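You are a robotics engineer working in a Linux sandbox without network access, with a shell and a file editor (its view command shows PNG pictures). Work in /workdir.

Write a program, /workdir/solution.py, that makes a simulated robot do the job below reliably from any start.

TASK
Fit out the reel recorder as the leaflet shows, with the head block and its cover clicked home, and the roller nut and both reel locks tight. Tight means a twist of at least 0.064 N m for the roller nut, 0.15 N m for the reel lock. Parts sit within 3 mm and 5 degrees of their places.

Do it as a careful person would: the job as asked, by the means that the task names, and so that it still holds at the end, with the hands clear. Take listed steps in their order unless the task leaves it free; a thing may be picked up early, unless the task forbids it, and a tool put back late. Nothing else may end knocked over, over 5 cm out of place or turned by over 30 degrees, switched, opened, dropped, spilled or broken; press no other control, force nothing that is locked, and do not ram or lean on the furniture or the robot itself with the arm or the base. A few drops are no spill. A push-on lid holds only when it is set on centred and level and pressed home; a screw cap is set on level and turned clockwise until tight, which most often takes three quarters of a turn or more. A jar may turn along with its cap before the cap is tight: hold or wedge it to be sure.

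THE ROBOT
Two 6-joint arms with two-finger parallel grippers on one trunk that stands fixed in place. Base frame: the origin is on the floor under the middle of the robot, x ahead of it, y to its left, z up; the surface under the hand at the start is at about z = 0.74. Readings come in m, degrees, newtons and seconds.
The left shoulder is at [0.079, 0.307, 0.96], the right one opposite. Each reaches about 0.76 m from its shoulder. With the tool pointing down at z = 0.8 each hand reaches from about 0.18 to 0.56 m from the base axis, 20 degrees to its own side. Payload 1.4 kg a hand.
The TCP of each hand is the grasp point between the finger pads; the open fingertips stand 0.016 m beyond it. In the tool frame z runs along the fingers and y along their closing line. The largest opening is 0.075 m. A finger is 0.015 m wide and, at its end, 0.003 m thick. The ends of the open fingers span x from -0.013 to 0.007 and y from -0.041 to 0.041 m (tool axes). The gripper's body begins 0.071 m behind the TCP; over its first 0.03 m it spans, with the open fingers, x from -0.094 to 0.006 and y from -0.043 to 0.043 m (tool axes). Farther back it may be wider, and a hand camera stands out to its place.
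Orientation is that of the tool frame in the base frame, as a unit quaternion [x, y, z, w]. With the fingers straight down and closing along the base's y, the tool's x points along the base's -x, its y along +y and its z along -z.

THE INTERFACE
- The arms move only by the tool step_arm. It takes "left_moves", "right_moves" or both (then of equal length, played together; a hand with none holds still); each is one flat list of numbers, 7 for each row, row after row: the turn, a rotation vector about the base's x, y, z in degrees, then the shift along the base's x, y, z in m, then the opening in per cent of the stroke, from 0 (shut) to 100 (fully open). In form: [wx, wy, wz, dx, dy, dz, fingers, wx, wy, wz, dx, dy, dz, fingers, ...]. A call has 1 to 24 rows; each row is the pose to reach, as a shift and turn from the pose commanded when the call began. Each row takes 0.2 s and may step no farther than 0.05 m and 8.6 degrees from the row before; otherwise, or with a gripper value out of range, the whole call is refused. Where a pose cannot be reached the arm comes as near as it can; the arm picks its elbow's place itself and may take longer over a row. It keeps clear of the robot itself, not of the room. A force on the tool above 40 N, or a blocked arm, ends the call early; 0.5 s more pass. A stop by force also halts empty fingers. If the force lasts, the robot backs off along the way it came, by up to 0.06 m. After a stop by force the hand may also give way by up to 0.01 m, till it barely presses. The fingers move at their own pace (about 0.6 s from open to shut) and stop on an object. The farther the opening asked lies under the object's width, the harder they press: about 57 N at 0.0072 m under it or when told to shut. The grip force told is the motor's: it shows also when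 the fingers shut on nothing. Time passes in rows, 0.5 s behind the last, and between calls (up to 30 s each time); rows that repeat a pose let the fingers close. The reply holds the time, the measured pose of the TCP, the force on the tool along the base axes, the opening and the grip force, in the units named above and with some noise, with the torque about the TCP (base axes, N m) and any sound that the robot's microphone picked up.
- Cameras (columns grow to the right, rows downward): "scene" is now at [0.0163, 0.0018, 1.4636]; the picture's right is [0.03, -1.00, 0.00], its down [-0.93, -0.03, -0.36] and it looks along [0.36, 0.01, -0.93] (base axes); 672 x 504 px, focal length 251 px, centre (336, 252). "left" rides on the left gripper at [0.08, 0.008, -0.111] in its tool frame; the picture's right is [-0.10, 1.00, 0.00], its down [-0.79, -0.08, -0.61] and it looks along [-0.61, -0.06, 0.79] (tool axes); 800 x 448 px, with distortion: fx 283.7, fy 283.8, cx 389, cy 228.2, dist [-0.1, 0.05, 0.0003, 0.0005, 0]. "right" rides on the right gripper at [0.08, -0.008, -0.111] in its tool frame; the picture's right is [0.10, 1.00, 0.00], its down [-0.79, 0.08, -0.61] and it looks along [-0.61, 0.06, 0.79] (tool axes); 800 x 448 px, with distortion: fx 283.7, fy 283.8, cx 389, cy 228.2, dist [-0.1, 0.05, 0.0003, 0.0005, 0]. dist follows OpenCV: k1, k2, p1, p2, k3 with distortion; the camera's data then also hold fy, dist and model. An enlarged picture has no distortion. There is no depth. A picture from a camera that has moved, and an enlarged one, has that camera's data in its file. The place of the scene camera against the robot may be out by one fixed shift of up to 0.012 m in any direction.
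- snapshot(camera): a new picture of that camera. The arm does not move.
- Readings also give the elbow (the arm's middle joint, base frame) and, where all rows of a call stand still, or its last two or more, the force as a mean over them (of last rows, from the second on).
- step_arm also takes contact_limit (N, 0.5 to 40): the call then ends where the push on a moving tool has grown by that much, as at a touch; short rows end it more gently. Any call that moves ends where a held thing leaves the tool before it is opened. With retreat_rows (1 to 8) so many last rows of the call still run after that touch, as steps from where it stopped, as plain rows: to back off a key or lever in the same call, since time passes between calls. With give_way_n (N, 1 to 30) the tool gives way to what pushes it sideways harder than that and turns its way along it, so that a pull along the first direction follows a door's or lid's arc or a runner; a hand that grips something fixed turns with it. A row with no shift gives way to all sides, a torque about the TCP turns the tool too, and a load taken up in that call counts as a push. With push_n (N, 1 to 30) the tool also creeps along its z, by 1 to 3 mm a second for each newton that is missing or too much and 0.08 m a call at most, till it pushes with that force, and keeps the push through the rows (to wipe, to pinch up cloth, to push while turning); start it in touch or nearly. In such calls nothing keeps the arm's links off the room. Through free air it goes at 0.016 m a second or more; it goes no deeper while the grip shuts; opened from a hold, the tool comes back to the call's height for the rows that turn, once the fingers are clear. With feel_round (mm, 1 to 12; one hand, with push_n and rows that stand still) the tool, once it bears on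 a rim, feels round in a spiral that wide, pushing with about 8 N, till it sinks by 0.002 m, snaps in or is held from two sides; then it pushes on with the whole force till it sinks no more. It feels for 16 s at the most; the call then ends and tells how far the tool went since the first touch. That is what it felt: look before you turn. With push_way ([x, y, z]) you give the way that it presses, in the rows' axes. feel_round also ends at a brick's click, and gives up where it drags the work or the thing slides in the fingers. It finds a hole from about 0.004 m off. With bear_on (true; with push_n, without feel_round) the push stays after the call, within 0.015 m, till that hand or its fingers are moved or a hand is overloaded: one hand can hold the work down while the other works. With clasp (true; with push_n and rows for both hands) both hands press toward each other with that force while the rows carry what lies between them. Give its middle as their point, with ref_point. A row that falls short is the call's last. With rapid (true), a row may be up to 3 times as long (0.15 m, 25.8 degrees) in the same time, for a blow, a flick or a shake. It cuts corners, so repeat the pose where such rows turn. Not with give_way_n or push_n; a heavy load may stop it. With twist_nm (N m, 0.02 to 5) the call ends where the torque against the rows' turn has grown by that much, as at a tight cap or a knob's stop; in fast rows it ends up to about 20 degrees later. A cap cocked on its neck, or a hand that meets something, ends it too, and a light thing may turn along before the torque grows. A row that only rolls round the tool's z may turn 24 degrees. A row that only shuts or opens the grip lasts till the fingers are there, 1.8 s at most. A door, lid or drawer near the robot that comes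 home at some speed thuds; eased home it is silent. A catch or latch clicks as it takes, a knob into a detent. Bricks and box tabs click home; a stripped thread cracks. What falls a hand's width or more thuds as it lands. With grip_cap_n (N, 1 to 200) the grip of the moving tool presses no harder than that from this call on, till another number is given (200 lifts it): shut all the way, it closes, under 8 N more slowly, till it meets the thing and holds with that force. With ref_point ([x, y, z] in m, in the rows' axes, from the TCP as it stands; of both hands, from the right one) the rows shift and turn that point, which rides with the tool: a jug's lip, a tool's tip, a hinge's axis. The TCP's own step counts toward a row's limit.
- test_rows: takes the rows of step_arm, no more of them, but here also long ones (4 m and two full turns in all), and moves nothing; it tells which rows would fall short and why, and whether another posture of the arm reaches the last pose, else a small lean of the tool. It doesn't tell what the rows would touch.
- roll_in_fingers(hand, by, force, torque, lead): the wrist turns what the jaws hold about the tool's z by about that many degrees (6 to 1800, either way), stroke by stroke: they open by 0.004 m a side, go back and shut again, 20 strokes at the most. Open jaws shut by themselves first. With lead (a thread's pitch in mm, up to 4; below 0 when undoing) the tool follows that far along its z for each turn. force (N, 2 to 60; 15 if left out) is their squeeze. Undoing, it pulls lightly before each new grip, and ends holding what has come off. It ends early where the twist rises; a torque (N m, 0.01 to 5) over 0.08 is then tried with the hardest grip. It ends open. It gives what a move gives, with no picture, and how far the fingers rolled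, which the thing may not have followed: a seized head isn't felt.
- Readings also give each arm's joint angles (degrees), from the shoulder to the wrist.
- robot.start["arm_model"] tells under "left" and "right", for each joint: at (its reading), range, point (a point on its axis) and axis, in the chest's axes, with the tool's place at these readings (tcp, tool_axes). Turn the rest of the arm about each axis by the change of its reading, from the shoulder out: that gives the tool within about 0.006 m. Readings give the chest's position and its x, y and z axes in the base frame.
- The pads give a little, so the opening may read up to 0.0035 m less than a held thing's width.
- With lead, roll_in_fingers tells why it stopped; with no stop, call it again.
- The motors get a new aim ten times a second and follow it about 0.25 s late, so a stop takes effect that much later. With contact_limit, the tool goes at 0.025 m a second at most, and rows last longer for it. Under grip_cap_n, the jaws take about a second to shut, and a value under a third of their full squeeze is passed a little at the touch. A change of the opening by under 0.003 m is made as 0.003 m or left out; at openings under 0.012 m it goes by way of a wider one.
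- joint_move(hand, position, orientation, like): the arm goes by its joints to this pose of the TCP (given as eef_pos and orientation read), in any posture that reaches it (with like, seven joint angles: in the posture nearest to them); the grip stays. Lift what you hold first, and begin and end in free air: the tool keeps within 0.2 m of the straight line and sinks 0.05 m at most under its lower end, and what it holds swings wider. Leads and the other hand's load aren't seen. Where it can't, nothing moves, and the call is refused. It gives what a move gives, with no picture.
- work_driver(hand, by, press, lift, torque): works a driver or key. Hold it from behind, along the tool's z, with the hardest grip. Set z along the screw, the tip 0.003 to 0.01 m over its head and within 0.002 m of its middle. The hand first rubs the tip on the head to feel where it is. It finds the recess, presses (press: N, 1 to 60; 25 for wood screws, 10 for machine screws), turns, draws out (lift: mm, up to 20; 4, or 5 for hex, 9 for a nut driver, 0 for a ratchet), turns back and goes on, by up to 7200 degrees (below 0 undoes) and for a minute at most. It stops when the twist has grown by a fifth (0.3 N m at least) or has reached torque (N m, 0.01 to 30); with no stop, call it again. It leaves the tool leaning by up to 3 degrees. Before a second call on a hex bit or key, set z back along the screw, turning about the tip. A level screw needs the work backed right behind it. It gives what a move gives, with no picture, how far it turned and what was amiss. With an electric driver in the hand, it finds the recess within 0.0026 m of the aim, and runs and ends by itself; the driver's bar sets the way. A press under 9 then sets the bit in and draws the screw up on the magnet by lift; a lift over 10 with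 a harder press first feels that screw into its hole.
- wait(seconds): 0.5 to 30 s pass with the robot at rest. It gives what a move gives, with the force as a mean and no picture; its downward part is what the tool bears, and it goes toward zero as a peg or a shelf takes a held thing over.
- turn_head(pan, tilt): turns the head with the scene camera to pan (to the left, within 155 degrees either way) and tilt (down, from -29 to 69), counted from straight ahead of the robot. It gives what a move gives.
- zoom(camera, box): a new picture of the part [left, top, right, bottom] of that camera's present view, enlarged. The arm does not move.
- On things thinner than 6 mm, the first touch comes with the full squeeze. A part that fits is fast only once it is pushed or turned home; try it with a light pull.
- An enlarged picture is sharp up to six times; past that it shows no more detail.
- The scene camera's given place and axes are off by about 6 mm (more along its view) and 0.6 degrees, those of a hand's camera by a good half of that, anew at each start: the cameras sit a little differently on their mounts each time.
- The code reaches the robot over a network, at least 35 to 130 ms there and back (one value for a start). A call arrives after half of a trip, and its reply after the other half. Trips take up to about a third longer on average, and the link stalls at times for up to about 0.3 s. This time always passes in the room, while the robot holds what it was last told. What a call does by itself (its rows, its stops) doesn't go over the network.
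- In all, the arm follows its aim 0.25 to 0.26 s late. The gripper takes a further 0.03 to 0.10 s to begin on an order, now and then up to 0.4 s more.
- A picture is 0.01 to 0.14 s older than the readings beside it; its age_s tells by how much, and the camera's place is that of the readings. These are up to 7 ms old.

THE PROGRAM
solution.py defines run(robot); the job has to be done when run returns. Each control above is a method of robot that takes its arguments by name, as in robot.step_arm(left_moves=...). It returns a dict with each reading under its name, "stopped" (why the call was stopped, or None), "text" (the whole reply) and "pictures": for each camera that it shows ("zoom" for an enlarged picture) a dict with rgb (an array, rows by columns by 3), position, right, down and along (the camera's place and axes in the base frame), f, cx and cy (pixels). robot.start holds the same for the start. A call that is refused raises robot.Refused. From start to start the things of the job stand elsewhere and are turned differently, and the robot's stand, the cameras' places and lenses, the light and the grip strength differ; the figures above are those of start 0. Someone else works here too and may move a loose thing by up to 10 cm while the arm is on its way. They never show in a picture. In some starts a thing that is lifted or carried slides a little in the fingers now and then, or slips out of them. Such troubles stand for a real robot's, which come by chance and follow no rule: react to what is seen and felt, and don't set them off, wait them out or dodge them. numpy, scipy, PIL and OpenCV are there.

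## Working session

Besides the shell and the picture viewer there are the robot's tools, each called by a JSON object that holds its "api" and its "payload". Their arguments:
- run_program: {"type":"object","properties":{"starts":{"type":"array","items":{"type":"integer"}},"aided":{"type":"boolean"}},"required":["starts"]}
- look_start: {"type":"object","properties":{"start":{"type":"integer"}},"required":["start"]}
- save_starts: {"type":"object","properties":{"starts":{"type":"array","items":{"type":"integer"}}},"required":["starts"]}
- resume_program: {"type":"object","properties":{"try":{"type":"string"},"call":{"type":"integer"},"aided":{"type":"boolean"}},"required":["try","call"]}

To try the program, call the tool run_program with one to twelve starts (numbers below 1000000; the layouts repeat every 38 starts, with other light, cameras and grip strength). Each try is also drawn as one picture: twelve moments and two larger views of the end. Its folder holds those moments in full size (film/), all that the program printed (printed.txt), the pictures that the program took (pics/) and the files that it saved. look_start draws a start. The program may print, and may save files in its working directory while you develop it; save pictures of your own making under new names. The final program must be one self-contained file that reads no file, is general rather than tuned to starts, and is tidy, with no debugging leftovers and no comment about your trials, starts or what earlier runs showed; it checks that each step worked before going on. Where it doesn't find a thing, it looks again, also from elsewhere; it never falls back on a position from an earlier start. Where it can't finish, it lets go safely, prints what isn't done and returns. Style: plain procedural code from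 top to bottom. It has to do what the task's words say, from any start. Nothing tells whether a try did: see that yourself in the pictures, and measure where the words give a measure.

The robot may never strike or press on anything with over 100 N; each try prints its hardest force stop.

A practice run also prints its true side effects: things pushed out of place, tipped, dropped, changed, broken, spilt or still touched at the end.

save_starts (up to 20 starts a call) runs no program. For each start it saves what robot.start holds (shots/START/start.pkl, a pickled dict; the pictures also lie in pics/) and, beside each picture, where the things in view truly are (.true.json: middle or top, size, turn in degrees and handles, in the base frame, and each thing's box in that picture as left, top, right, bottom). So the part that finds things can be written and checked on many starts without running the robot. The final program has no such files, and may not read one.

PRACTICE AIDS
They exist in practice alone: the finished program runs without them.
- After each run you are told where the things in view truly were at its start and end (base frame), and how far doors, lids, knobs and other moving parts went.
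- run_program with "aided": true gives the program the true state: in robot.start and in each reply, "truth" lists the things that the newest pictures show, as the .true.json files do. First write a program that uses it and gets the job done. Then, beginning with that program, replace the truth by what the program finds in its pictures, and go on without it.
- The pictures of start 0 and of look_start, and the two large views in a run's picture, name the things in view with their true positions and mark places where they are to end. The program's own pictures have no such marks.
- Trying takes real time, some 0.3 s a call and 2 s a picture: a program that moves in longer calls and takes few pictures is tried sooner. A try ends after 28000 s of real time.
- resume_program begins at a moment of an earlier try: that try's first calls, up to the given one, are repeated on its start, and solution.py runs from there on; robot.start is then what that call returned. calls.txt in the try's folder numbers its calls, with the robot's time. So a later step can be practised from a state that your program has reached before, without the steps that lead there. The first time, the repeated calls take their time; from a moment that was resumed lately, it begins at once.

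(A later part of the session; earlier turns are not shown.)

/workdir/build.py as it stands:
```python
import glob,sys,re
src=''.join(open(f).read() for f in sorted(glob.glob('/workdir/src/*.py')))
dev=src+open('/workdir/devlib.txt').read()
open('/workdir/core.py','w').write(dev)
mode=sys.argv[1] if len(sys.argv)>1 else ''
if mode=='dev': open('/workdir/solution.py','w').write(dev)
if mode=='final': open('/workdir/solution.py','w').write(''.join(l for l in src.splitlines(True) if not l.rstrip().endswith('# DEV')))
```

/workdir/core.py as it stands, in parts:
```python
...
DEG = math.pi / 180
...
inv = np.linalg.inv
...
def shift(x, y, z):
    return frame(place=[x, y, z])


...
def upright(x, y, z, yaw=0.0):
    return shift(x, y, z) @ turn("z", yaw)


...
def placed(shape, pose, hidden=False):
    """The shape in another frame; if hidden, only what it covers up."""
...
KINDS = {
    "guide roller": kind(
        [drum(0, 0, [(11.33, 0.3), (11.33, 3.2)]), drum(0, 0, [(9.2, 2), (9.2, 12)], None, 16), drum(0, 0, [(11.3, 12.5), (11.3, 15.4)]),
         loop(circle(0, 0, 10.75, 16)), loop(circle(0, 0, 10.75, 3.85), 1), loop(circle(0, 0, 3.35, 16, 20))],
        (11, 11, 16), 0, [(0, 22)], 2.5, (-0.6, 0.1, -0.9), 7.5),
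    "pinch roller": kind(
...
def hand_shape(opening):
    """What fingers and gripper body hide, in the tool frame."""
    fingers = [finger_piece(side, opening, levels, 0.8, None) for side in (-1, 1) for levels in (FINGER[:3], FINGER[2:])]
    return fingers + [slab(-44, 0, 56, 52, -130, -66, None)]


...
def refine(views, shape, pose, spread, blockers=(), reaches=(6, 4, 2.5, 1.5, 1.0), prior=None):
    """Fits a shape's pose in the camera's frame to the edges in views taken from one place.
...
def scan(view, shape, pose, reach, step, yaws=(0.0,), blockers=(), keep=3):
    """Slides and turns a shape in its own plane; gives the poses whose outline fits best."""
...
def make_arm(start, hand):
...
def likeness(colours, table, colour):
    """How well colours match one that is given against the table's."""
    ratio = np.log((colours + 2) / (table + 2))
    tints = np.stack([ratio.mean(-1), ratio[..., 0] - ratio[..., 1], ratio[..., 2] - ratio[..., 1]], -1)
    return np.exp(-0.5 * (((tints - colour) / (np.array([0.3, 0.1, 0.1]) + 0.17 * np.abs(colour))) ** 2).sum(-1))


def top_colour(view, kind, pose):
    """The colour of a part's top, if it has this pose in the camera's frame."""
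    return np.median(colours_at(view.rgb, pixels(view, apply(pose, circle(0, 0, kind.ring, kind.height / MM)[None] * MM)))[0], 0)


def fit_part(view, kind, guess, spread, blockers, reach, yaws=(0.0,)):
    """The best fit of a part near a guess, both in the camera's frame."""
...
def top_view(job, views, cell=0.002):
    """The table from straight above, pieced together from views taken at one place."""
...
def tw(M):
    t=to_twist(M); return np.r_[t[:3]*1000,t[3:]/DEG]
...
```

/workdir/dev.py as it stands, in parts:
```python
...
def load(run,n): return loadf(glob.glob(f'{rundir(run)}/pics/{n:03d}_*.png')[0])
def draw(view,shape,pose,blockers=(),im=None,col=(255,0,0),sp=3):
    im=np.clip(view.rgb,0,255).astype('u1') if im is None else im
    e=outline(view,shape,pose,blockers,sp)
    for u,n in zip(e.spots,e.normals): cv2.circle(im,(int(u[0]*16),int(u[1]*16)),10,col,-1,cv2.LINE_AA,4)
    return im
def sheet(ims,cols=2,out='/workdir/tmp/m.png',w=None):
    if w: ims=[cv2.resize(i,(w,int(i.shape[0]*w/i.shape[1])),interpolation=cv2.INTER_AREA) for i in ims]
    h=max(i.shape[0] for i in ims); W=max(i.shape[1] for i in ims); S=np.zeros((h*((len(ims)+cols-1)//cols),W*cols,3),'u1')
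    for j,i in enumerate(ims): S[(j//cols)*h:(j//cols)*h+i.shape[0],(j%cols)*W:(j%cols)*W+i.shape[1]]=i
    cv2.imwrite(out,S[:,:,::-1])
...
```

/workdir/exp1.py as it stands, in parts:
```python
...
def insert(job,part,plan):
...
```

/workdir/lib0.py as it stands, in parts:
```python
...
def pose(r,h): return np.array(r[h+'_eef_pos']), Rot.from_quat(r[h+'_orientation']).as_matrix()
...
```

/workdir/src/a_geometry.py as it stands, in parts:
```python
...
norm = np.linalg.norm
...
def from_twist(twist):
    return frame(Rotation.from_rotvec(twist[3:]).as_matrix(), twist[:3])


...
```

```bash
cd /workdir; cat src/f_looking.py; sed -n 1,165p src/h_survey.py
```

```text
# ---------------------------------------------------------------- looking with the hands' cameras

def look(job, arm):
    """A picture from a hand's camera, placed by the present calibration."""
    view = prepare(listen(job, job.robot.snapshot(camera=arm.hand))["pictures"][arm.hand])
    view.pose = tool_pose(arm) @ arm.mount
    view.hand = placed(hand_shape(arm.opening), inv(arm.mount))
    return view


def enlarge(job, camera, view, points, most=5.0):
    """An enlarged picture of what lies round these points (base frame)."""
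    spots = pixels(view, apply(inv(view.pose), points))
    scale = np.clip(1 / (np.ptp(spots, axis=0) / view.size).max(), 1, most)
    half = view.size / scale / 2
    middle = np.clip((spots.min(0) + spots.max(0)) / 2, half, view.size - half)
    box = [int(value) for value in (*middle - half, *middle + half)]
    close = prepare(listen(job, job.robot.zoom(camera=camera, box=box))["pictures"]["zoom"])
    close.pose = view.pose
    return close


def box_corners(kind, spare=0.0):
    half = (kind.half + spare) / MM
    return np.vstack([rectangle(0, 0, *half, z) for z in (-spare / MM, (kind.height + spare) / MM)]) * MM


def fit_mount(arm, view):
    """Finds from the open fingers in a picture where the camera truly sits on the hand."""
    shape, prior = finger_shape(arm.opening), inv(arm.given_mount)
    for seed in sorted(itertools.product((-6, 0, 6), (-6, 0, 6), (-14, -7, 0, 7, 14)), key=norm):
        if arm.mount_share > 0.88:
            break
        fit = refine([view], shape, shift(*np.array(seed) * MM) @ prior, [0.005] * 3 + [0.003] * 3, (), (12, 8, 6, 4, 2.5, 1.5, 1), prior)
        if fit.share > arm.mount_share:
            arm.mount, arm.mount_share = inv(fit.pose), fit.share


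def plain_shape(kind):
    """A reel may turn and is a mere drum when it is not the thing looked for."""
    return PLAIN_REEL if kind.round and kind.period else kind.shape


def deck_shape(job):
    """The deck with all that has been fitted to it."""
    return DECK + [piece for part in job.parts if part.seated for piece in placed(plain_shape(part.kind), part.seat)]


def sight_deck(job, view, reach=0.0, blockers=(), last_seen=None):
    """Fits the deck in a hand's picture, in the camera's frame; None where it does not show.

    Edges that run side by side can hold a fit a little off, so it is shaken to see if it settles better.
    """
    shape, guess, blockers = deck_shape(job), inv(view.pose) @ job.recorder, view.hand + list(blockers)
    spread = [0.02] * 3 + [0.06] * 3
    fit = refine([view], shape, guess, spread, blockers, (10, 8, 6, 4, 2.5, 1.5, 1))
    if last_seen is not None and fit.share < 0.85:
        fit = max(fit, refine([view], shape, inv(view.pose) @ last_seen, spread, blockers, (5, 3, 2, 1), guess), key=lambda each: each.share)
    if reach and fit.share < 0.8:
        for seed in scan(view, shape, guess, reach, 0.003, np.arange(-6, 7, 3) * DEG, blockers):
            fit = max(fit, refine([view], shape, seed, spread, blockers, (10, 8, 6, 4, 2.5, 1.5, 1)), key=lambda each: each.share)
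    for step in np.array([(2, 2, 2), (-2, -2, 2), (2, -2, -2), (-2, 2, -2)]) * MM:
        if fit.share < 0.93:
            fit = max(fit, refine([view], shape, fit.pose @ shift(*step), spread, blockers, (8, 5, 3, 2, 1), guess), key=lambda each: each.share)
    note("  deck", round(fit.share, 2), fit.count, tw(inv(guess) @ fit.pose), fit.doubt * [1e3, 1e3, 1e3, 57, 57, 57])  # DEV
    return fit if fit.share > 0.58 and fit.count > 60 else None


def calibrate(job, arm, view, fit):
    """Adds a sighting of the deck, and fits both arms' joint offsets and sag and the recorder's place to all of them."""
    job.sightings.append((arm, arm.angles.copy(), fit))
    spread = np.r_[[0.01, 0.01, 2 * DEG], 2 * ([1.5 * DEG] * 6 + [0.001, 0.001, 0.006])]

    def use(values):
        x, y, yaw = job.surveyed + values[:3] * spread[:3]
        job.recorder = upright(x, y, job.table + DECK_HEIGHT, yaw)
        for each, own in zip(job.arms, (values * spread)[3:].reshape(2, 9)):
            each.offsets, each.sag = own[:6], own[6:]

    def misses(values):
        use(values)
        found = [to_twist(inv(tool_pose(each, angles)) @ job.recorder @ inv(each.mount @ seen.pose))
                 / np.hypot([0.001] * 3 + [0.3 * DEG] * 3, seen.doubt[[0, 0, 2, 3, 3, 5]]) for each, angles, seen in job.sightings]
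        return np.concatenate(found + [values])

    job.calibration = least_squares(misses, job.calibration, loss="soft_l1", f_scale=2.0, max_nfev=8).x
    use(job.calibration)
    view.pose = tool_pose(arm) @ arm.mount


def likeness(colours, table, colour):
    """How well colours match one that is given against the table's."""
    ratio = np.log((colours + 2) / (table + 2))
    tints = np.stack([ratio.mean(-1), ratio[..., 0] - ratio[..., 1], ratio[..., 2] - ratio[..., 1]], -1)
    return np.exp(-0.5 * (((tints - colour) / (np.array([0.3, 0.1, 0.1]) + 0.17 * np.abs(colour))) ** 2).sum(-1))


def top_colour(view, kind, pose):
    """The colour of a part's top, if it has this pose in the camera's frame."""
    return np.median(colours_at(view.rgb, pixels(view, apply(pose, circle(0, 0, kind.ring, kind.height / MM)[None] * MM)))[0], 0)


def fit_part(view, kind, guess, spread, blockers, reach, yaws=(0.0,)):
    """The best fit of a part near a guess, both in the camera's frame."""
    seeds = [guess] + scan(view, kind.shape, guess, reach, max(0.0007, reach / 12), yaws, blockers)
    spread = [*spread[:5], spread[5] if kind.period else 1e-4]
    fits = [refine([view], kind.shape, seed, spread, blockers, (4, 3, 2, 1.5, 1, 0.6, 0.4)) for seed in seeds]
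    best = max(fits, key=lambda fit: fit.share).pose
    for step in (-0.005, 0.005):
        seed = shift(*best[:3, 3] / norm(best[:3, 3]) * step) @ best
        fits.append(refine([view], kind.shape, seed, spread, blockers, (2, 1.5, 1, 0.6, 0.4), best))
    return max(fits, key=lambda fit: fit.share)


# ---------------------------------------------------------------- finding things on the table

def recorder_body(job):
    return placed([slab(0, 0, 153, 111, -70, 1)], job.recorder, True)


def furniture(job):
    """What hides parts of the table."""
    card = LEAFLET[0].points / MM
    return (recorder_body(job) + placed(deck_shape(job), job.recorder, True)
            + placed([solid([card - [0, 3, 0], card + [0, 8, 0]])], job.leaflet, True))


def top_view(job, views, cell=0.002):
    """The table from straight above, pieced together from views taken at one place."""
    ticks = np.meshgrid(np.arange(0.12, 0.9, cell), np.arange(-0.7, 0.84, cell), indexing="ij")
    points = np.stack([*ticks, np.full(ticks[0].shape, job.table + 0.016)], -1)
    seen = apply(inv(views[0].pose), points).astype(np.float32)
    rgb, shown = np.zeros(points.shape, np.float32), np.zeros(ticks[0].shape, bool)
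    for view in views:
        spots = pixels(view, seen)
        inside = (spots > 1).all(-1) & (spots < view.size - 2).all(-1) & (norm(seen[..., :2], axis=-1) < 2 * seen[..., 2])
        rgb[inside], shown = colours_at(view.rgb, spots)[inside], shown | inside
    wood = rgb[shown & (rgb[..., 0] > 1.4 * rgb[..., 2]) & (rgb[..., 1] > 1.15 * rgb[..., 2]) & (rgb[..., 0] > 90)]
    table = np.median(wood if len(wood) else rgb.reshape(-1, 3), 0)
    return SimpleNamespace(views=views, eye=views[0].pose[:3, 3], points=points, rgb=rgb, shown=shown, cell=cell, table=table)


def at_height(top, points, height):
    """Where the rays from the eye through these points reach a height."""
    rays = points - top.eye
    return top.eye + rays * ((height - top.eye[2]) / rays[..., 2:])


def patches(top, colour, radius, height, count, weight=1.0):
    """The places at this height where patches of this colour and size show best."""
    match = (likeness(top.rgb, top.table, colour) * top.shown).astype(np.float32)
    sigma = radius / top.cell
    score = (cv2.GaussianBlur(match, (0, 0), 0.6 * sigma) - cv2.GaussianBlur(match, (0, 0), 1.2 * sigma)) * weight
    peaks = np.flatnonzero((score >= cv2.dilate(score, np.ones((2 * int(sigma) + 1,) * 2, np.uint8))) & (score > 0.02))
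    return at_height(top, top.points.reshape(-1, 3)[peaks[np.argsort(-score.ravel()[peaks])[:count]]], height)


def sharpest(views, place):
    """Of the enlarged views, the one that has a place nearest to its middle; else the plain one."""
    off_middle = [np.abs(pixels(view, apply(inv(view.pose), place)) / view.size - 0.5).max() for view in views[1:]]
    return views[np.argmin([0.47] + off_middle)]


def find_recorder(job, view):
    """Fits the deck where it last stood, or else to each pair of dark discs that could be its turntables."""
    shape, into = deck_shape(job), inv(view.pose)

    def best_of(seeds):
        fits = [refine([view], shape, seed, [0.01, 0.01, 0.008, 0.01, 0.01, 0.05], (), (6, 4, 3, 2.5, 2, 1.5, 1)) for seed in seeds]
        note("recorder", [round(fit.share, 2) for fit in fits])  # DEV
        return max((fit for fit in fits if fit.share > 0.6), key=lambda fit: fit.share, default=None)

    if job.recorder is not None:
        guess = into @ job.recorder
        best = best_of([guess]) or best_of(scan(view, shape, guess, 0.12, 0.004, np.arange(-30, 31, 3) * DEG, keep=6))
    else:
        discs = patches(top_view(job, [view]), BLACK, 0.028, job.table + DECK_HEIGHT + 0.006, 14)[:, :2]
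        best = best_of(into @ upright(*(one + two) / 2, job.table + DECK_HEIGHT, math.atan2(*(two - one)[::-1])) @ shift(0, -0.043, 0)
                       for one, two in itertools.permutations(discs, 2) if abs(norm(two - one) - 0.154) < 0.012)
    return best and view.pose @ best.pose


def find_leaflet(job, view):
    """The card that leans behind the recorder: the middle of its lower edge."""
    into = inv(view.pose)
    guess = into @ upright(job.recorder[0, 3] + 0.24, job.recorder[1, 3], job.table, -90 * DEG)
    fits = [refine([view], LEAFLET, seed, [0.02, 0.02, 0.003, 0.01, 0.005, 0.06], placed(recorder_body(job), into), (6, 4, 3, 2, 1.5))
            for seed in scan(view, LEAFLET, guess, 0.24, 0.008, np.arange(-12, 13, 3) * DEG, keep=6)]
    best = max(fits, key=lambda fit: fit.share)
    note("leaflet", [round(fit.share, 2) for fit in fits])  # DEV
    pose = view.pose @ best.pose
    return upright(*pose[:2, 3], job.table, heading(pose)) if best.share > 0.45 else None


def find_parts(job, top, kind, blockers, on_deck):
    """What may be parts of one kind on the table or on the deck, as (sureness, kind, pose)."""
    radius, into, level = math.sqrt(kind.half.prod()), inv(top.views[0].pose), job.table + DECK_HEIGHT * on_deck
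    blockers = placed(furniture(job), into) + list(blockers)
    if on_deck:
        ground = (np.abs(apply(inv(job.recorder), at_height(top, top.points, level + kind.height))[..., :2]) < (0.153, 0.111)).all(-1)
    else:
        ground = cv2.GaussianBlur((likeness(top.rgb, top.table, WOOD) > 0.2).astype(np.float32), (0, 0), (radius + 0.01) / top.cell)
    places = patches(top, kind.colour, radius, level + kind.height, 14, ground)
    found = []
    for place in places[~covered(apply(into, places), np.zeros(3), blockers)][:5]:
        view, yaws = sharpest(top.views, place), np.arange(0, kind.period or 1e-9, 6 * DEG)
        fit = fit_part(view, kind, into @ upright(*place[:2], level), [0.01, 0.01, 0.004, 0.01, 0.01, 0.06], blockers, 0.004 + radius / 2, yaws)
        match = likeness(top_colour(view, kind, fit.pose), top.table, kind.colour)
        pose = view.pose @ fit.pose
        foot = at_height(top, pose[:3, 3], level)
        in_vain = sum(norm(lead - foot[:2]) < 0.02 for lead in job.false_leads)
        found.append((fit.share * match ** 0.25 * min(1, fit.count / 25) * 0.8 ** in_vain, kind, upright(*foot, heading(pose))))
    return found


def assign(job, top, parts, blockers=(), on_deck=False):
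    """Gives each of these parts the surest find of its kind that lies on no other part."""
    finds = [find for name in {part.name for part in parts} for find in find_parts(job, top, KINDS[name], blockers, on_deck)]
    for part in parts:
        part.pose = None
    for sureness, kind, pose in sorted(finds, key=lambda find: -find[0]):
        taken = any(norm((other.pose - pose)[:2, 3]) < 0.8 * (other.kind.half.min() + kind.half.min())
                    for other in job.parts if other.pose is not None and not other.seated)
        part = next((part for part in parts if part.kind is kind and part.pose is None), None)
        if part and sureness > 0.5 and not taken:
            part.pose = pose
            note("found", part.name, round(sureness, 2), tw(pose)[[0, 1, 2, 5]])  # DEV


def scene_view(job):
    """A picture from the head, with both arms out of the way."""
    for arm in job.arms:
        park(job, arm)
    view = prepare(job.robot.snapshot(camera="scene")["pictures"]["scene"])
    view.pose = job.scene_fix @ view.pose
    return view


def aim_head(job, pan, tilt):
    take_readings(job, job.robot.turn_head(pan=pan, tilt=tilt))


def survey_furniture(job):
    """Finds the recorder and the leaflet."""
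    for pose in HEAD_POSES:
        aim_head(job, *pose)
        view = scene_view(job)
        seen = find_recorder(job, view)
        if seen is not None:
            job.recorder = upright(*seen[:2, 3], job.table + DECK_HEIGHT, heading(seen))
            level = shift(0, 0, job.recorder[2, 3] - seen[2, 3])
            job.scene_fix, view.pose = level @ job.scene_fix, level @ view.pose
            job.leaflet = find_leaflet(job, view)
            if job.leaflet is not None:
                return True
    return False


def survey_parts(job, parts):
    view = scene_view(job)
    tiles = [enlarge(job, "scene", view, rectangle(x, y, 0.125, 0.19, job.table)) for x in (0.26, 0.48, 0.7) for y in (-0.44, -0.1, 0.24, 0.58)]
    assign(job, top_view(job, [view] + tiles), parts)


def loose_parts(job):
    return [part for part in job.parts if not part.seated and all(arm.held is not part for arm in job.arms)]


def lookout(job, arm, bearing_angle, distance, height, roll=0.0, pitch=0.0):
    """A picture from a hand that is held this far out from its arm's foot."""
    make_room(job, arm)
    travel(job, arm, upright(*arm.base[:2], job.table + height, bearing_angle) @ shift(distance, 0, 0) @ turn("z", roll) @ turn("y", math.pi - pitch))
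    rest(job)
    return look(job, arm)


def find_again(job, part):
```

```bash
cd /workdir; cat > tmp/rf.py <<'E'
import sys; sys.path.insert(0,'/workdir')
from dev import *
import core
job=SimpleNamespace(table=0.74)
kind=KINDS['red reel']
def wide(view,close,guess,hand):
    best=None
    for dz in (-0.012,0,0.012):
        for sd in scan(close,kind.shape,guess@shift(0,0,dz),0.04,0.003,np.arange(0,180,8)*DEG,hand,keep=4):
            f=refine([close],kind.shape,sd,[0.02]*3+[0.08]*3,hand,(12,8,6,4,3,2,1.5,1,0.6,0.4))
            if best is None or f.share>best.share: best=f
    return best
ims=[]; out={}
for run,n,pos,op in [('31_26',651,(0.76,-0.303),0),('31_26',655,(0.76,-0.303),0),('31_26',676,(0.76,-0.303),0),('31_26',711,(0.76,-0.303),0),('31_26',737,(0.76,-0.303),0),('31_26',763,(0.76,-0.303),0),('31_26',829,(0.76,-0.303),0)]:
    v=load(run,n); c=load(run,n+1)
    arm=make_arm(pickle.load(open('shots/0/start.pkl','rb')),'right')
    hand=placed(hand_shape(op),inv(arm.mount))
    g=inv(v.pose)@upright(*pos,0.74)
    f=wide(v,c,g,hand)
    table=top_view(job,[v],0.006).table
    col=top_colour(c,kind,f.pose)
    print(run,n,'share %.2f'%f.share,f.count,'cam',f.pose[:3,3]*1000,'match %.3f'%likeness(col,table,kind.colour),col,table,tw(inv(g)@f.pose),c.focal, flush=True)
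    ims.append(draw(c,kind.shape,f.pose,hand,col=(0,255,0))); out[run,n]=f.pose
sheet(ims,3,w=640); pickle.dump(out,open('tmp/rf.pkl','wb'))
E
python3 build.py; python3 tmp/rf.py
```

```text
31_26 651 share 0.85 313 cam [ 58.72  21.61 118.34] match 0.094 [99.6  23.85 20.09] [183.38 144.86  96.07] [ 1.8   3.59  3.09  0.12 -1.23 96.76] [271. 271.]
31_26 655 share 0.72 292 cam [ 44.48  27.53 107.65] match 0.002 [42.89 25.54 21.96] [183.04 145.77  98.35] [ 1.34  4.77  2.64 -0.12 -0.96 97.34] [271. 271.]
31_26 676 share 0.81 343 cam [-68.85  10.11 119.76] match 0.044 [84.86 21.39 17.02] [190.36 151.95 104.34] [-1.42 -3.48 -1.14 -1.32 -0.35 96.88] [271. 271.]
31_26 711 share 0.90 265 cam [ 87.33  21.76 111.09] match 0.282 [140.44  33.25  27.23] [177.16 139.44  88.21] [  3.16   2.04   4.79  -0.26  -1.41 100.14] [271. 271.]
31_26 737 share 0.83 282 cam [-57.97  23.87 106.11] match 0.000 [39.21  8.25  5.67] [192.51 153.71 110.36] [ 1.5  -8.97 -1.77 -0.88 -0.54 97.32] [271. 271.]
31_26 763 share 0.87 252 cam [-66.82  20.89 156.17] match 0.623 [109.9   41.06  34.39] [170.44 135.    90.93] [ -0.19  -8.59  -1.4   -0.61  -0.94 101.37] [271. 271.]
31_26 829 share 0.86 295 cam [ 50.4  21.7 106.3] match 0.051 [110.91  23.29  19.39] [184.64 145.69  95.86] [ -0.16  -4.08   2.56   0.22  -1.24 101.94] [271. 271.]
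```

View /workdir/tmp/m.png

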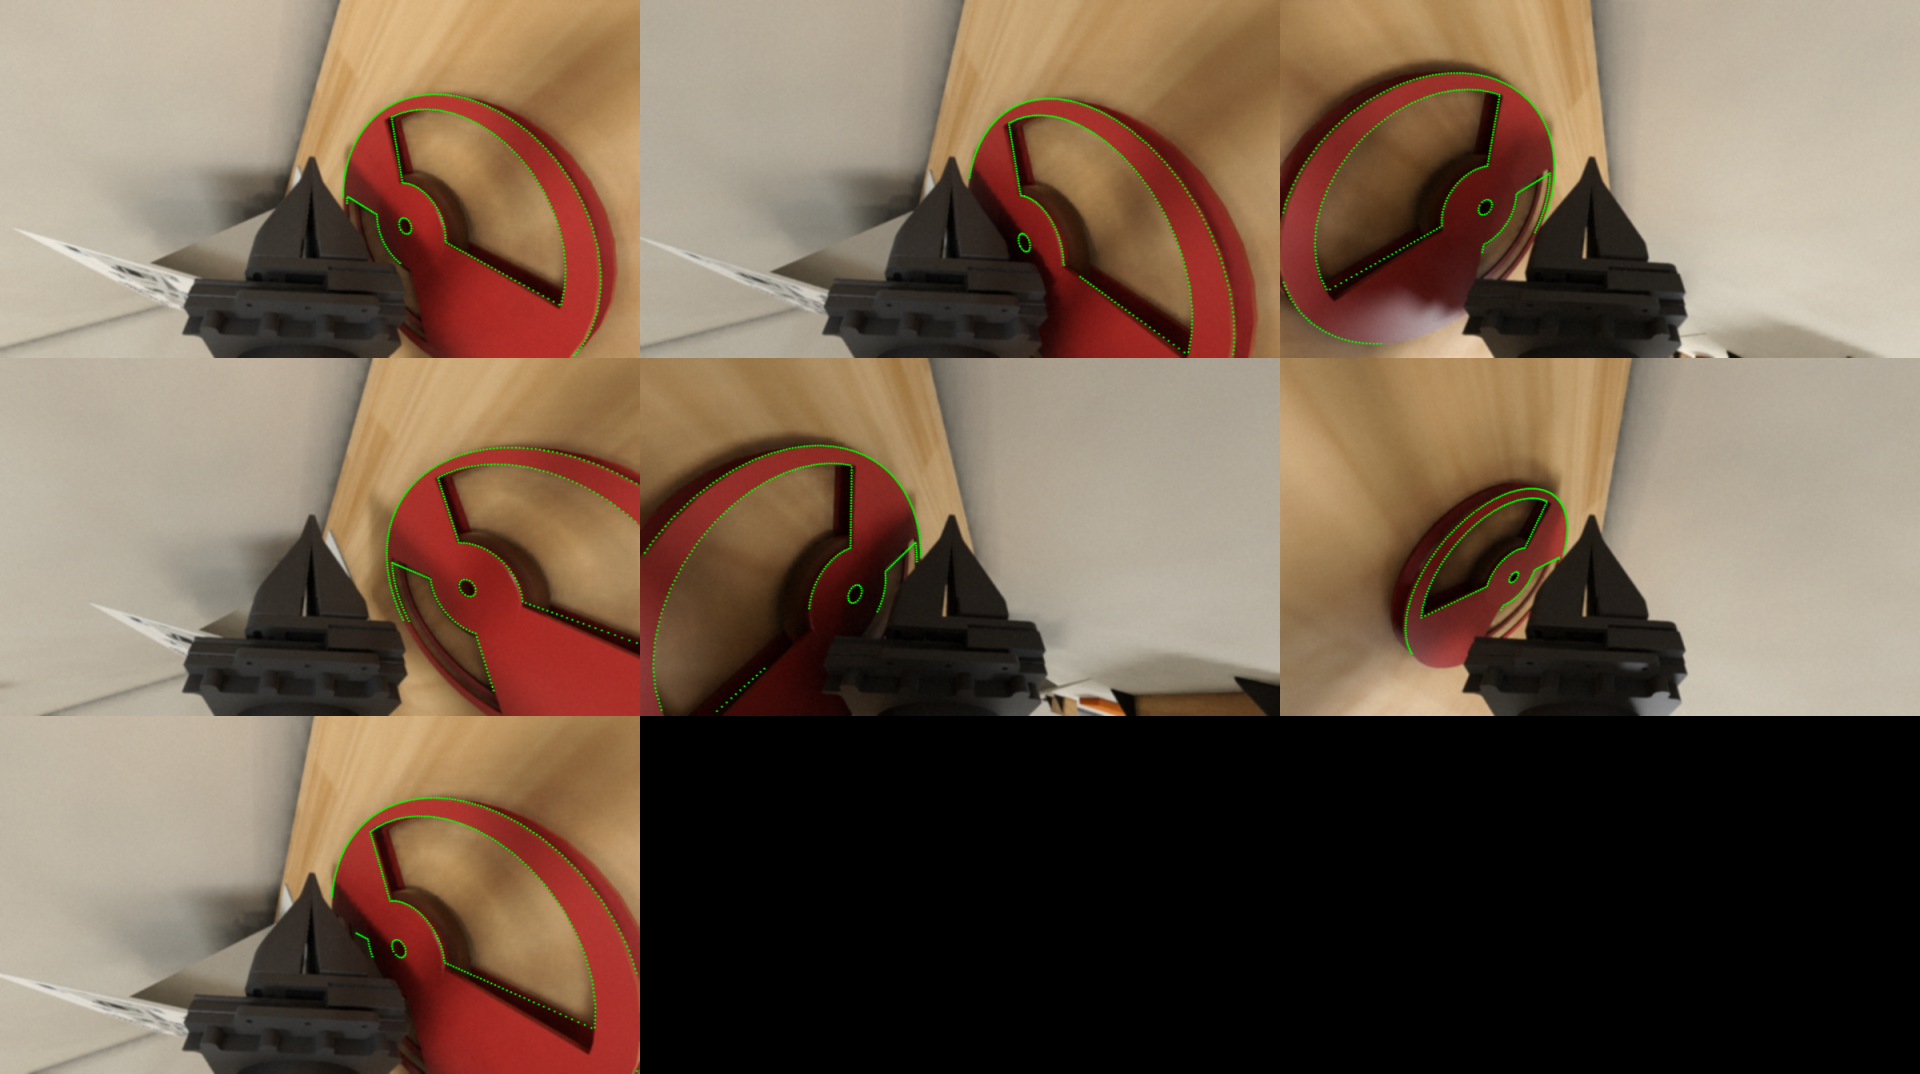

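```bash
cd /workdir; cat > tmp/rf2.py <<'E'
import sys; sys.path.insert(0,'/workdir')
from dev import *
job=SimpleNamespace(table=0.74)
kind=KINDS['red reel']
def wide(close,guess,hand):
    best=None
    for dz in (-0.012,0,0.012):
        for sd in scan(close,kind.shape,guess@shift(0,0,dz),0.045,0.003,np.arange(0,180,8)*DEG,hand,keep=4):
            f=refine([close],kind.shape,sd,[0.02]*3+[0.08]*3,hand,(12,8,6,4,3,2,1.5,1,0.6,0.4))
            if best is None or f.share>best.share: best=f
    return best
ims=[]; out={}
st=pickle.load(open('shots/0/start.pkl','rb'))
for run,n,op,dz in [('31_32',691,.068,0),('31_32',696,.068,0),('31_32',717,.068,0),('31_32',722,.068,0),('31_32',746,.068,0),('31_32',755,.05,.025),('31_30',682,.068,0),('31_30',688,.068,0),('31_30',697,.05,.025),('31_30',729,.068,0),('31_30',737,.05,.025),('31_30',742,.05,.13)]:
    v=load(run,n); c=load(run,n+1)
    arm=make_arm(st,'left')
    hand=placed(hand_shape(op),inv(arm.mount))
    red=(v.raw[...,0]>1.9*v.raw[...,1].astype(float))&(v.raw[...,0]>60); red[:,:250]=0; red[:,600:]=0
    ys,xs=np.nonzero(red); ray=v.pose[:3,:3]@np.r_[(np.array([xs.mean(),ys.mean()+12])-v.centre)/v.focal,1]
    p=v.pose[:3,3]+ray*(0.752+dz-v.pose[2,3])/ray[2]
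    g=inv(v.pose)@upright(p[0],p[1],0.74+dz)
    f=wide(c,g,hand)
    table=top_view(job,[v],0.006).table
    col=top_colour(c,kind,f.pose)
    print(run,n,'share %.2f'%f.share,f.count,'cam',f.pose[:3,3]*1000,'match %.3f'%likeness(col,table,kind.colour),col,table,tw(v.pose@f.pose),c.focal, flush=True)
    ims.append(draw(c,kind.shape,f.pose,hand,col=(0,255,0))); out[run,n]=(f.pose,op)
sheet(ims,3,w=620); pickle.dump(out,open('tmp/rf2.pkl','wb'))
E
python3 tmp/rf2.py
```

```text
31_32 691 share 0.85 323 cam [ -0.63 -56.2  173.58] match 0.288 [117.91  37.37  30.4 ] [206.66 175.81 124.64] [ 402.8  -156.08  745.79   -1.59    1.83   24.58] [271. 271.]
31_32 696 share 0.72 588 cam [ -3.13 -25.57 150.04] match 0.194 [106.05  36.19  28.66] [208.78 178.77 127.92] [ 404.66 -154.95  747.17   -1.89    1.83   28.83] [449.3 449.3]
31_32 717 share 0.90 324 cam [ -0.05 -55.84 172.36] match 0.451 [130.42  43.6   34.92] [201.48 172.96 123.31] [ 403.78 -155.73  745.44   -1.62    1.67   24.61] [271. 271.]
31_32 722 share 0.72 557 cam [ -1.   -25.59 153.68] match 0.177 [100.59  36.53  29.33] [208.03 179.69 130.76] [ 405.9  -155.19  746.95   -2.17    1.45   25.05] [439. 439.]
31_32 746 share 0.73 472 cam [ -1.74 -25.85 152.5 ] match 0.165 [94.28 36.96 31.38] [218.61 187.55 134.17] [ 404.49 -154.03  746.49   -2.44    1.75   25.43] [367.1 367.1]
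31_32 755 share 0.70 480 cam [ -1.98 -16.54 148.25] match 0.123 [88.6  39.87 32.65] [214.62 183.44 130.75] [ 401.66 -152.87  767.29   -1.87    2.35   29.13] [377.4 377.4]
31_30 682 share 0.81 370 cam [  3.14 -59.8  152.73] match 0.443 [152.38  55.29  42.82] [242.53 201.02 141.64] [ 443.8  -203.69  742.77    1.17    0.62   66.35] [271. 271.]
31_30 688 share 0.53 515 cam [ -3.65 -31.5  148.01] match 0.196 [138.91  70.8   56.83] [250.04 210.79 150.31] [ 447.94 -208.59  741.45    1.13   -0.91   67.12] [372.3 372.3]
31_30 697 share 0.73 590 cam [ -2.56 -19.65 139.43] match 0.038 [138.91  89.83  72.66] [238.23 198.9  141.74] [ 442.7  -205.76  763.1     2.48    1.29   46.52] [417. 417.]
31_30 729 share 0.56 514 cam [ -9.95 -28.63 149.95] match 0.192 [145.07  76.18  61.65] [235.22 196.28 140.37] [ 446.05 -204.09  740.95    1.1     1.58   62.67] [379.2 379.2]
31_30 737 share 0.80 597 cam [ -2.52 -18.87 139.17] match 0.033 [143.8   94.46  76.98] [235.41 196.05 139.29] [ 442.58 -193.27  762.48    3.04    0.94   62.65] [417. 417.]
31_30 742 share 0.26 587 cam [ -6.38 -23.86  86.52] match 0.244 [150.28  72.2   59.29] [202.07 158.25  99.69] [511.82 156.22 869.99   0.83  -1.83 168.63] [388.1 388.1]
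```

View /workdir/tmp/m.png

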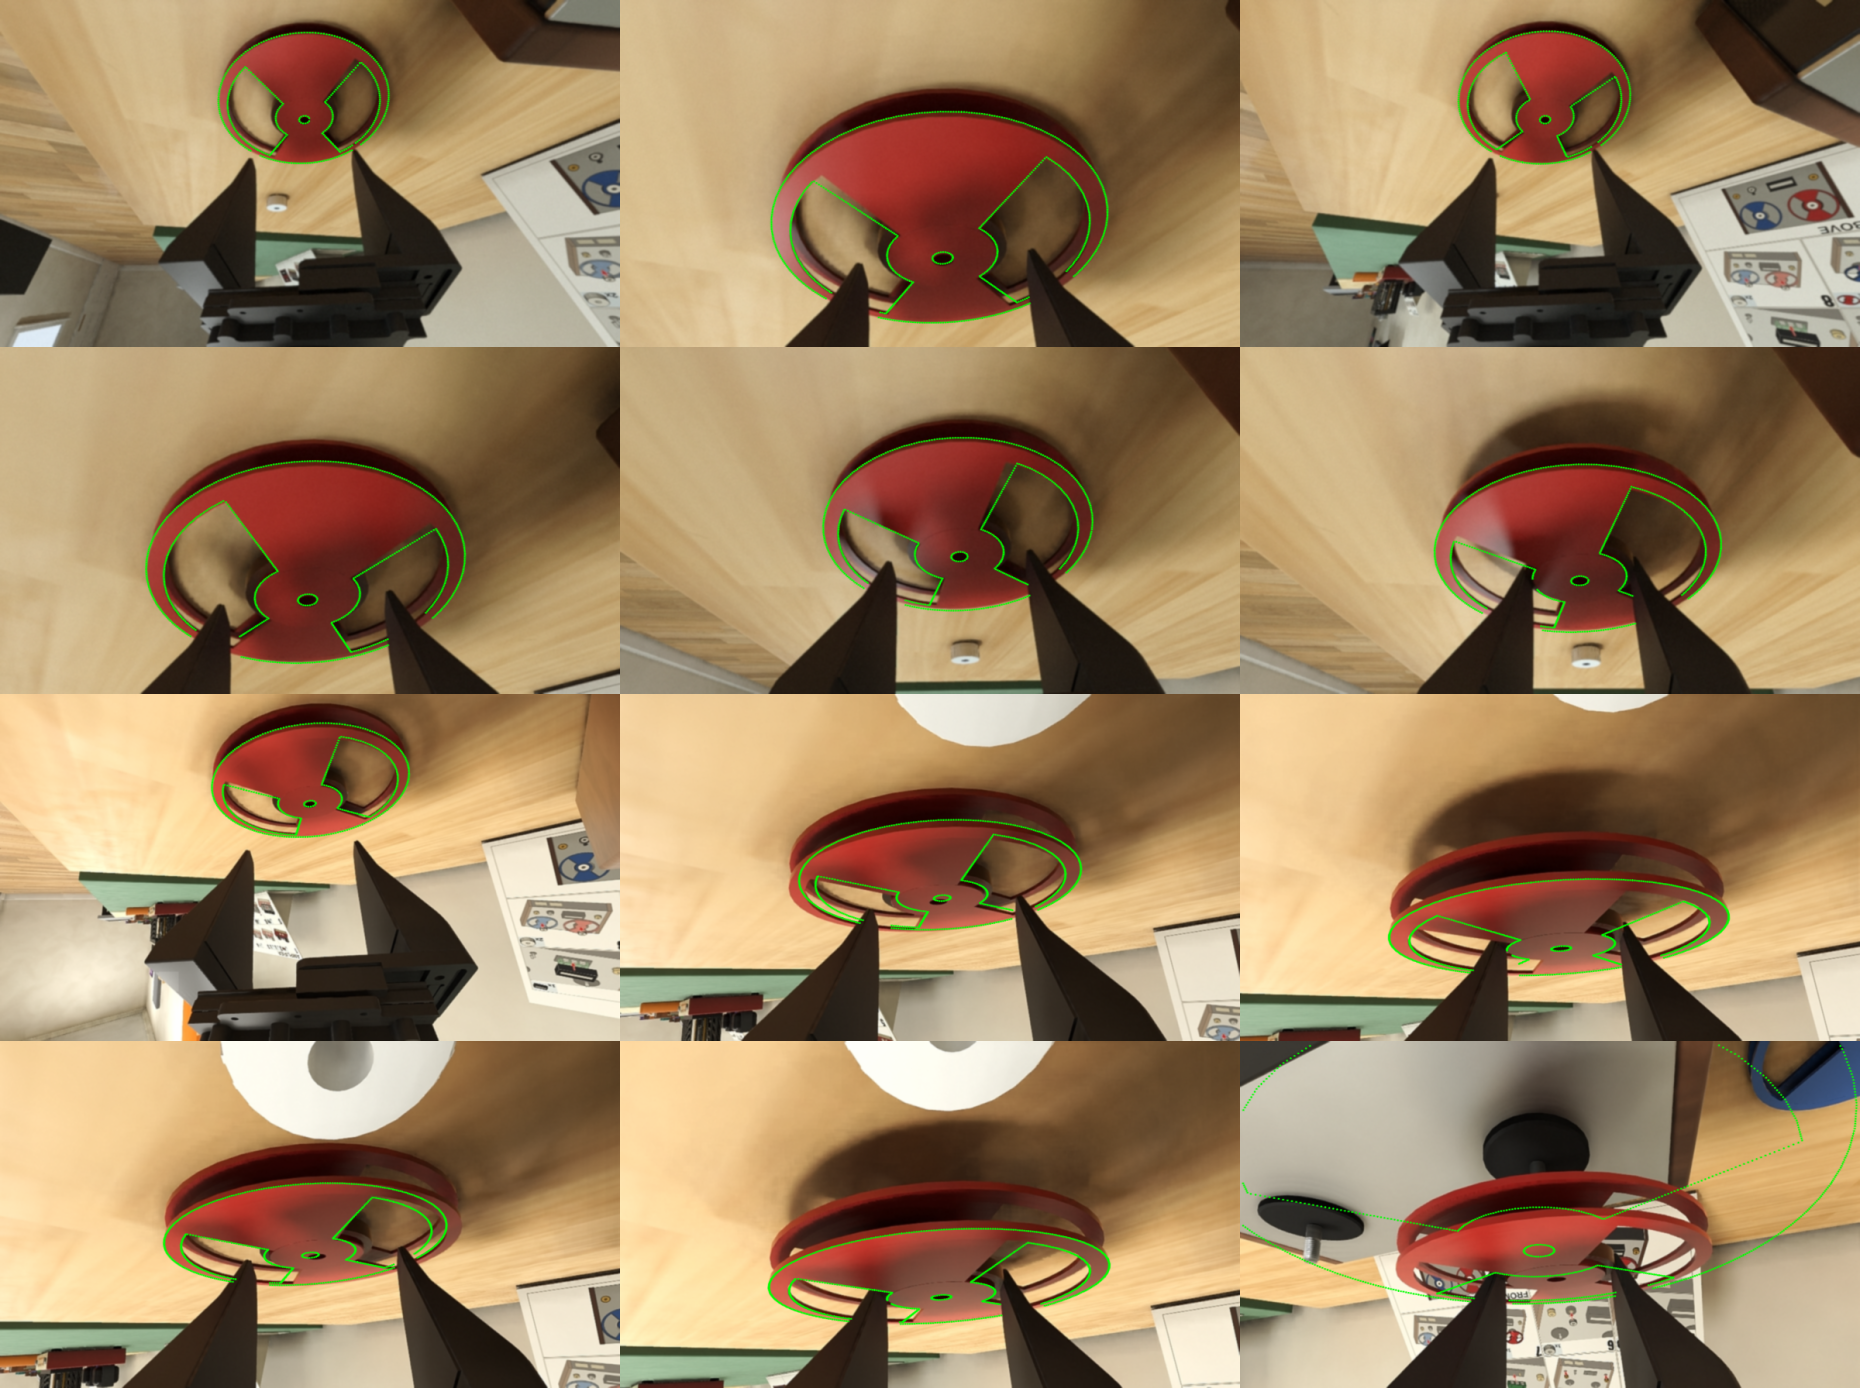

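```bash
cd /workdir; cat > tmp/rf3.py <<'E'
import sys; sys.path.insert(0,'/workdir')
from dev import *
kind=KINDS['red reel']
st=pickle.load(open('shots/0/start.pkl','rb'))
cases=[(k,p,0,'right') for k,p in pickle.load(open('tmp/rf.pkl','rb')).items()]+[(k,p,op,'left') for k,(p,op) in pickle.load(open('tmp/rf2.pkl','rb')).items() if k[1] not in (742,755,697,737)]
def fitB(view, kind, guess, spread, blockers, reach, yaws=(0.0,)):
    seeds = [guess] + scan(view, kind.shape, guess, reach, max(0.0007, reach / 12), yaws, blockers)
    spread = [*spread[:5], spread[5] if kind.period else 1e-4]
    fits = [refine([view], kind.shape, seed, spread, blockers, wide+(4, 3, 2, 1.5, 1, 0.6, 0.4)) for seed in seeds for wide in ((),(12,8,6))]
    best = max(fits, key=lambda fit: fit.share).pose
    for step in (-0.005, 0.005):
        seed = shift(*best[:3, 3] / norm(best[:3, 3]) * step) @ best
        fits.append(refine([view], kind.shape, seed, spread, blockers, (2, 1.5, 1, 0.6, 0.4), best))
    return max(fits, key=lambda fit: fit.share)
def fitC(view, kind, guess, spread, blockers, reach, yaws=(0.0,)):
    fit=fit_part(view,kind,guess,spread,blockers,reach,yaws)
    for dz in (-0.004,0.004,-0.008,0.008):
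        if fit.share<0.7: fit=max(fit,fit_part(view,kind,guess@shift(0,0,dz),spread,blockers,reach,yaws),key=lambda f:f.share)
    return fit
part=int(sys.argv[1])
for (run,n),P,op,h in cases[part::2]:
    c=load(run,n+1); arm=make_arm(st,h); hand=placed(hand_shape(op),inv(arm.mount))
    line=f'{run} {n}'
    for F in (fit_part,fitB,fitC):
        rng=np.random.default_rng(n); res=[]; t=time.time()
        for k in range(8):
            reach=(0.025,0.005)[k%2]; s=(0.006,0.002)[k%2]
            g=P@from_twist(rng.normal(size=6)*[s,s,(0.005,0.002)[k%2],0.02,0.02,0.05])
            f=F(c,kind,g,[0.01,0.01,0.004,0.015,0.015,0.06],hand,reach,np.arange(-9,10,3)*DEG)
            res.append((f.share,norm((f.pose-P)[:3,3])*1000))
        res=np.array(res); line+='  | %s ok %d/8 mean %.2f maxerr %.1f t%.1f'%(F.__name__[-1],((res[:,0]>0.5)&(res[:,1]<2.5)).sum(),res[:,0].mean(),res[:,1].max(),(time.time()-t)/8)
    print(line,flush=True)
E
export OMP_NUM_THREADS=1 OPENBLAS_NUM_THREADS=1; (python3 tmp/rf3.py 0 > tmp/o0.txt &  python3 tmp/rf3.py 1 > tmp/o1.txt; wait); sort tmp/o0.txt tmp/o1.txt
```

```text
31_26 651  | t ok 5/8 mean 0.71 maxerr 9.2 t0.3  | B ok 8/8 mean 0.86 maxerr 0.6 t0.5  | C ok 8/8 mean 0.85 maxerr 0.6 t0.5
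31_26 655  | t ok 5/8 mean 0.59 maxerr 13.6 t0.3  | B ok 6/8 mean 0.68 maxerr 7.8 t0.5  | C ok 6/8 mean 0.69 maxerr 3.7 t0.8
31_26 676  | t ok 7/8 mean 0.67 maxerr 2.4 t0.3  | B ok 8/8 mean 0.82 maxerr 0.1 t0.5  | C ok 7/8 mean 0.73 maxerr 3.3 t0.9
31_26 711  | t ok 7/8 mean 0.78 maxerr 3.2 t0.2  | B ok 8/8 mean 0.89 maxerr 0.5 t0.4  | C ok 8/8 mean 0.90 maxerr 0.6 t0.4
31_26 737  | t ok 7/8 mean 0.72 maxerr 4.6 t0.3  | B ok 8/8 mean 0.86 maxerr 0.3 t0.4  | C ok 8/8 mean 0.77 maxerr 2.4 t0.8
31_26 763  | t ok 8/8 mean 0.88 maxerr 0.2 t0.2  | B ok 8/8 mean 0.88 maxerr 0.2 t0.4  | C ok 8/8 mean 0.88 maxerr 0.2 t0.2
31_26 829  | t ok 5/8 mean 0.64 maxerr 29.2 t0.3  | B ok 6/8 mean 0.77 maxerr 29.1 t0.5  | C ok 8/8 mean 0.87 maxerr 0.5 t0.7
31_30 682  | t ok 6/8 mean 0.75 maxerr 12.5 t0.3  | B ok 6/8 mean 0.75 maxerr 12.5 t0.5  | C ok 8/8 mean 0.83 maxerr 0.6 t0.4
31_30 688  | t ok 0/8 mean 0.57 maxerr 6.8 t0.4  | B ok 0/8 mean 0.64 maxerr 6.9 t0.7  | C ok 0/8 mean 0.65 maxerr 7.3 t1.5
31_30 729  | t ok 0/8 mean 0.64 maxerr 16.1 t0.4  | B ok 1/8 mean 0.65 maxerr 7.7 t0.7  | C ok 0/8 mean 0.76 maxerr 7.9 t1.1
31_32 691  | t ok 6/8 mean 0.78 maxerr 6.6 t0.3  | B ok 6/8 mean 0.80 maxerr 6.6 t0.5  | C ok 8/8 mean 0.85 maxerr 0.2 t0.4
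31_32 696  | t ok 7/8 mean 0.71 maxerr 3.0 t0.4  | B ok 8/8 mean 0.74 maxerr 0.6 t0.8  | C ok 8/8 mean 0.76 maxerr 0.8 t0.7
31_32 717  | t ok 6/8 mean 0.81 maxerr 6.9 t0.3  | B ok 8/8 mean 0.91 maxerr 0.2 t0.5  | C ok 8/8 mean 0.91 maxerr 0.2 t0.4
31_32 722  | t ok 7/8 mean 0.69 maxerr 7.2 t0.4  | B ok 8/8 mean 0.73 maxerr 0.3 t0.8  | C ok 8/8 mean 0.73 maxerr 0.4 t0.6
31_32 746  | t ok 7/8 mean 0.73 maxerr 4.9 t0.4  | B ok 7/8 mean 0.74 maxerr 3.1 t0.7  | C ok 8/8 mean 0.76 maxerr 0.2 t0.5
```

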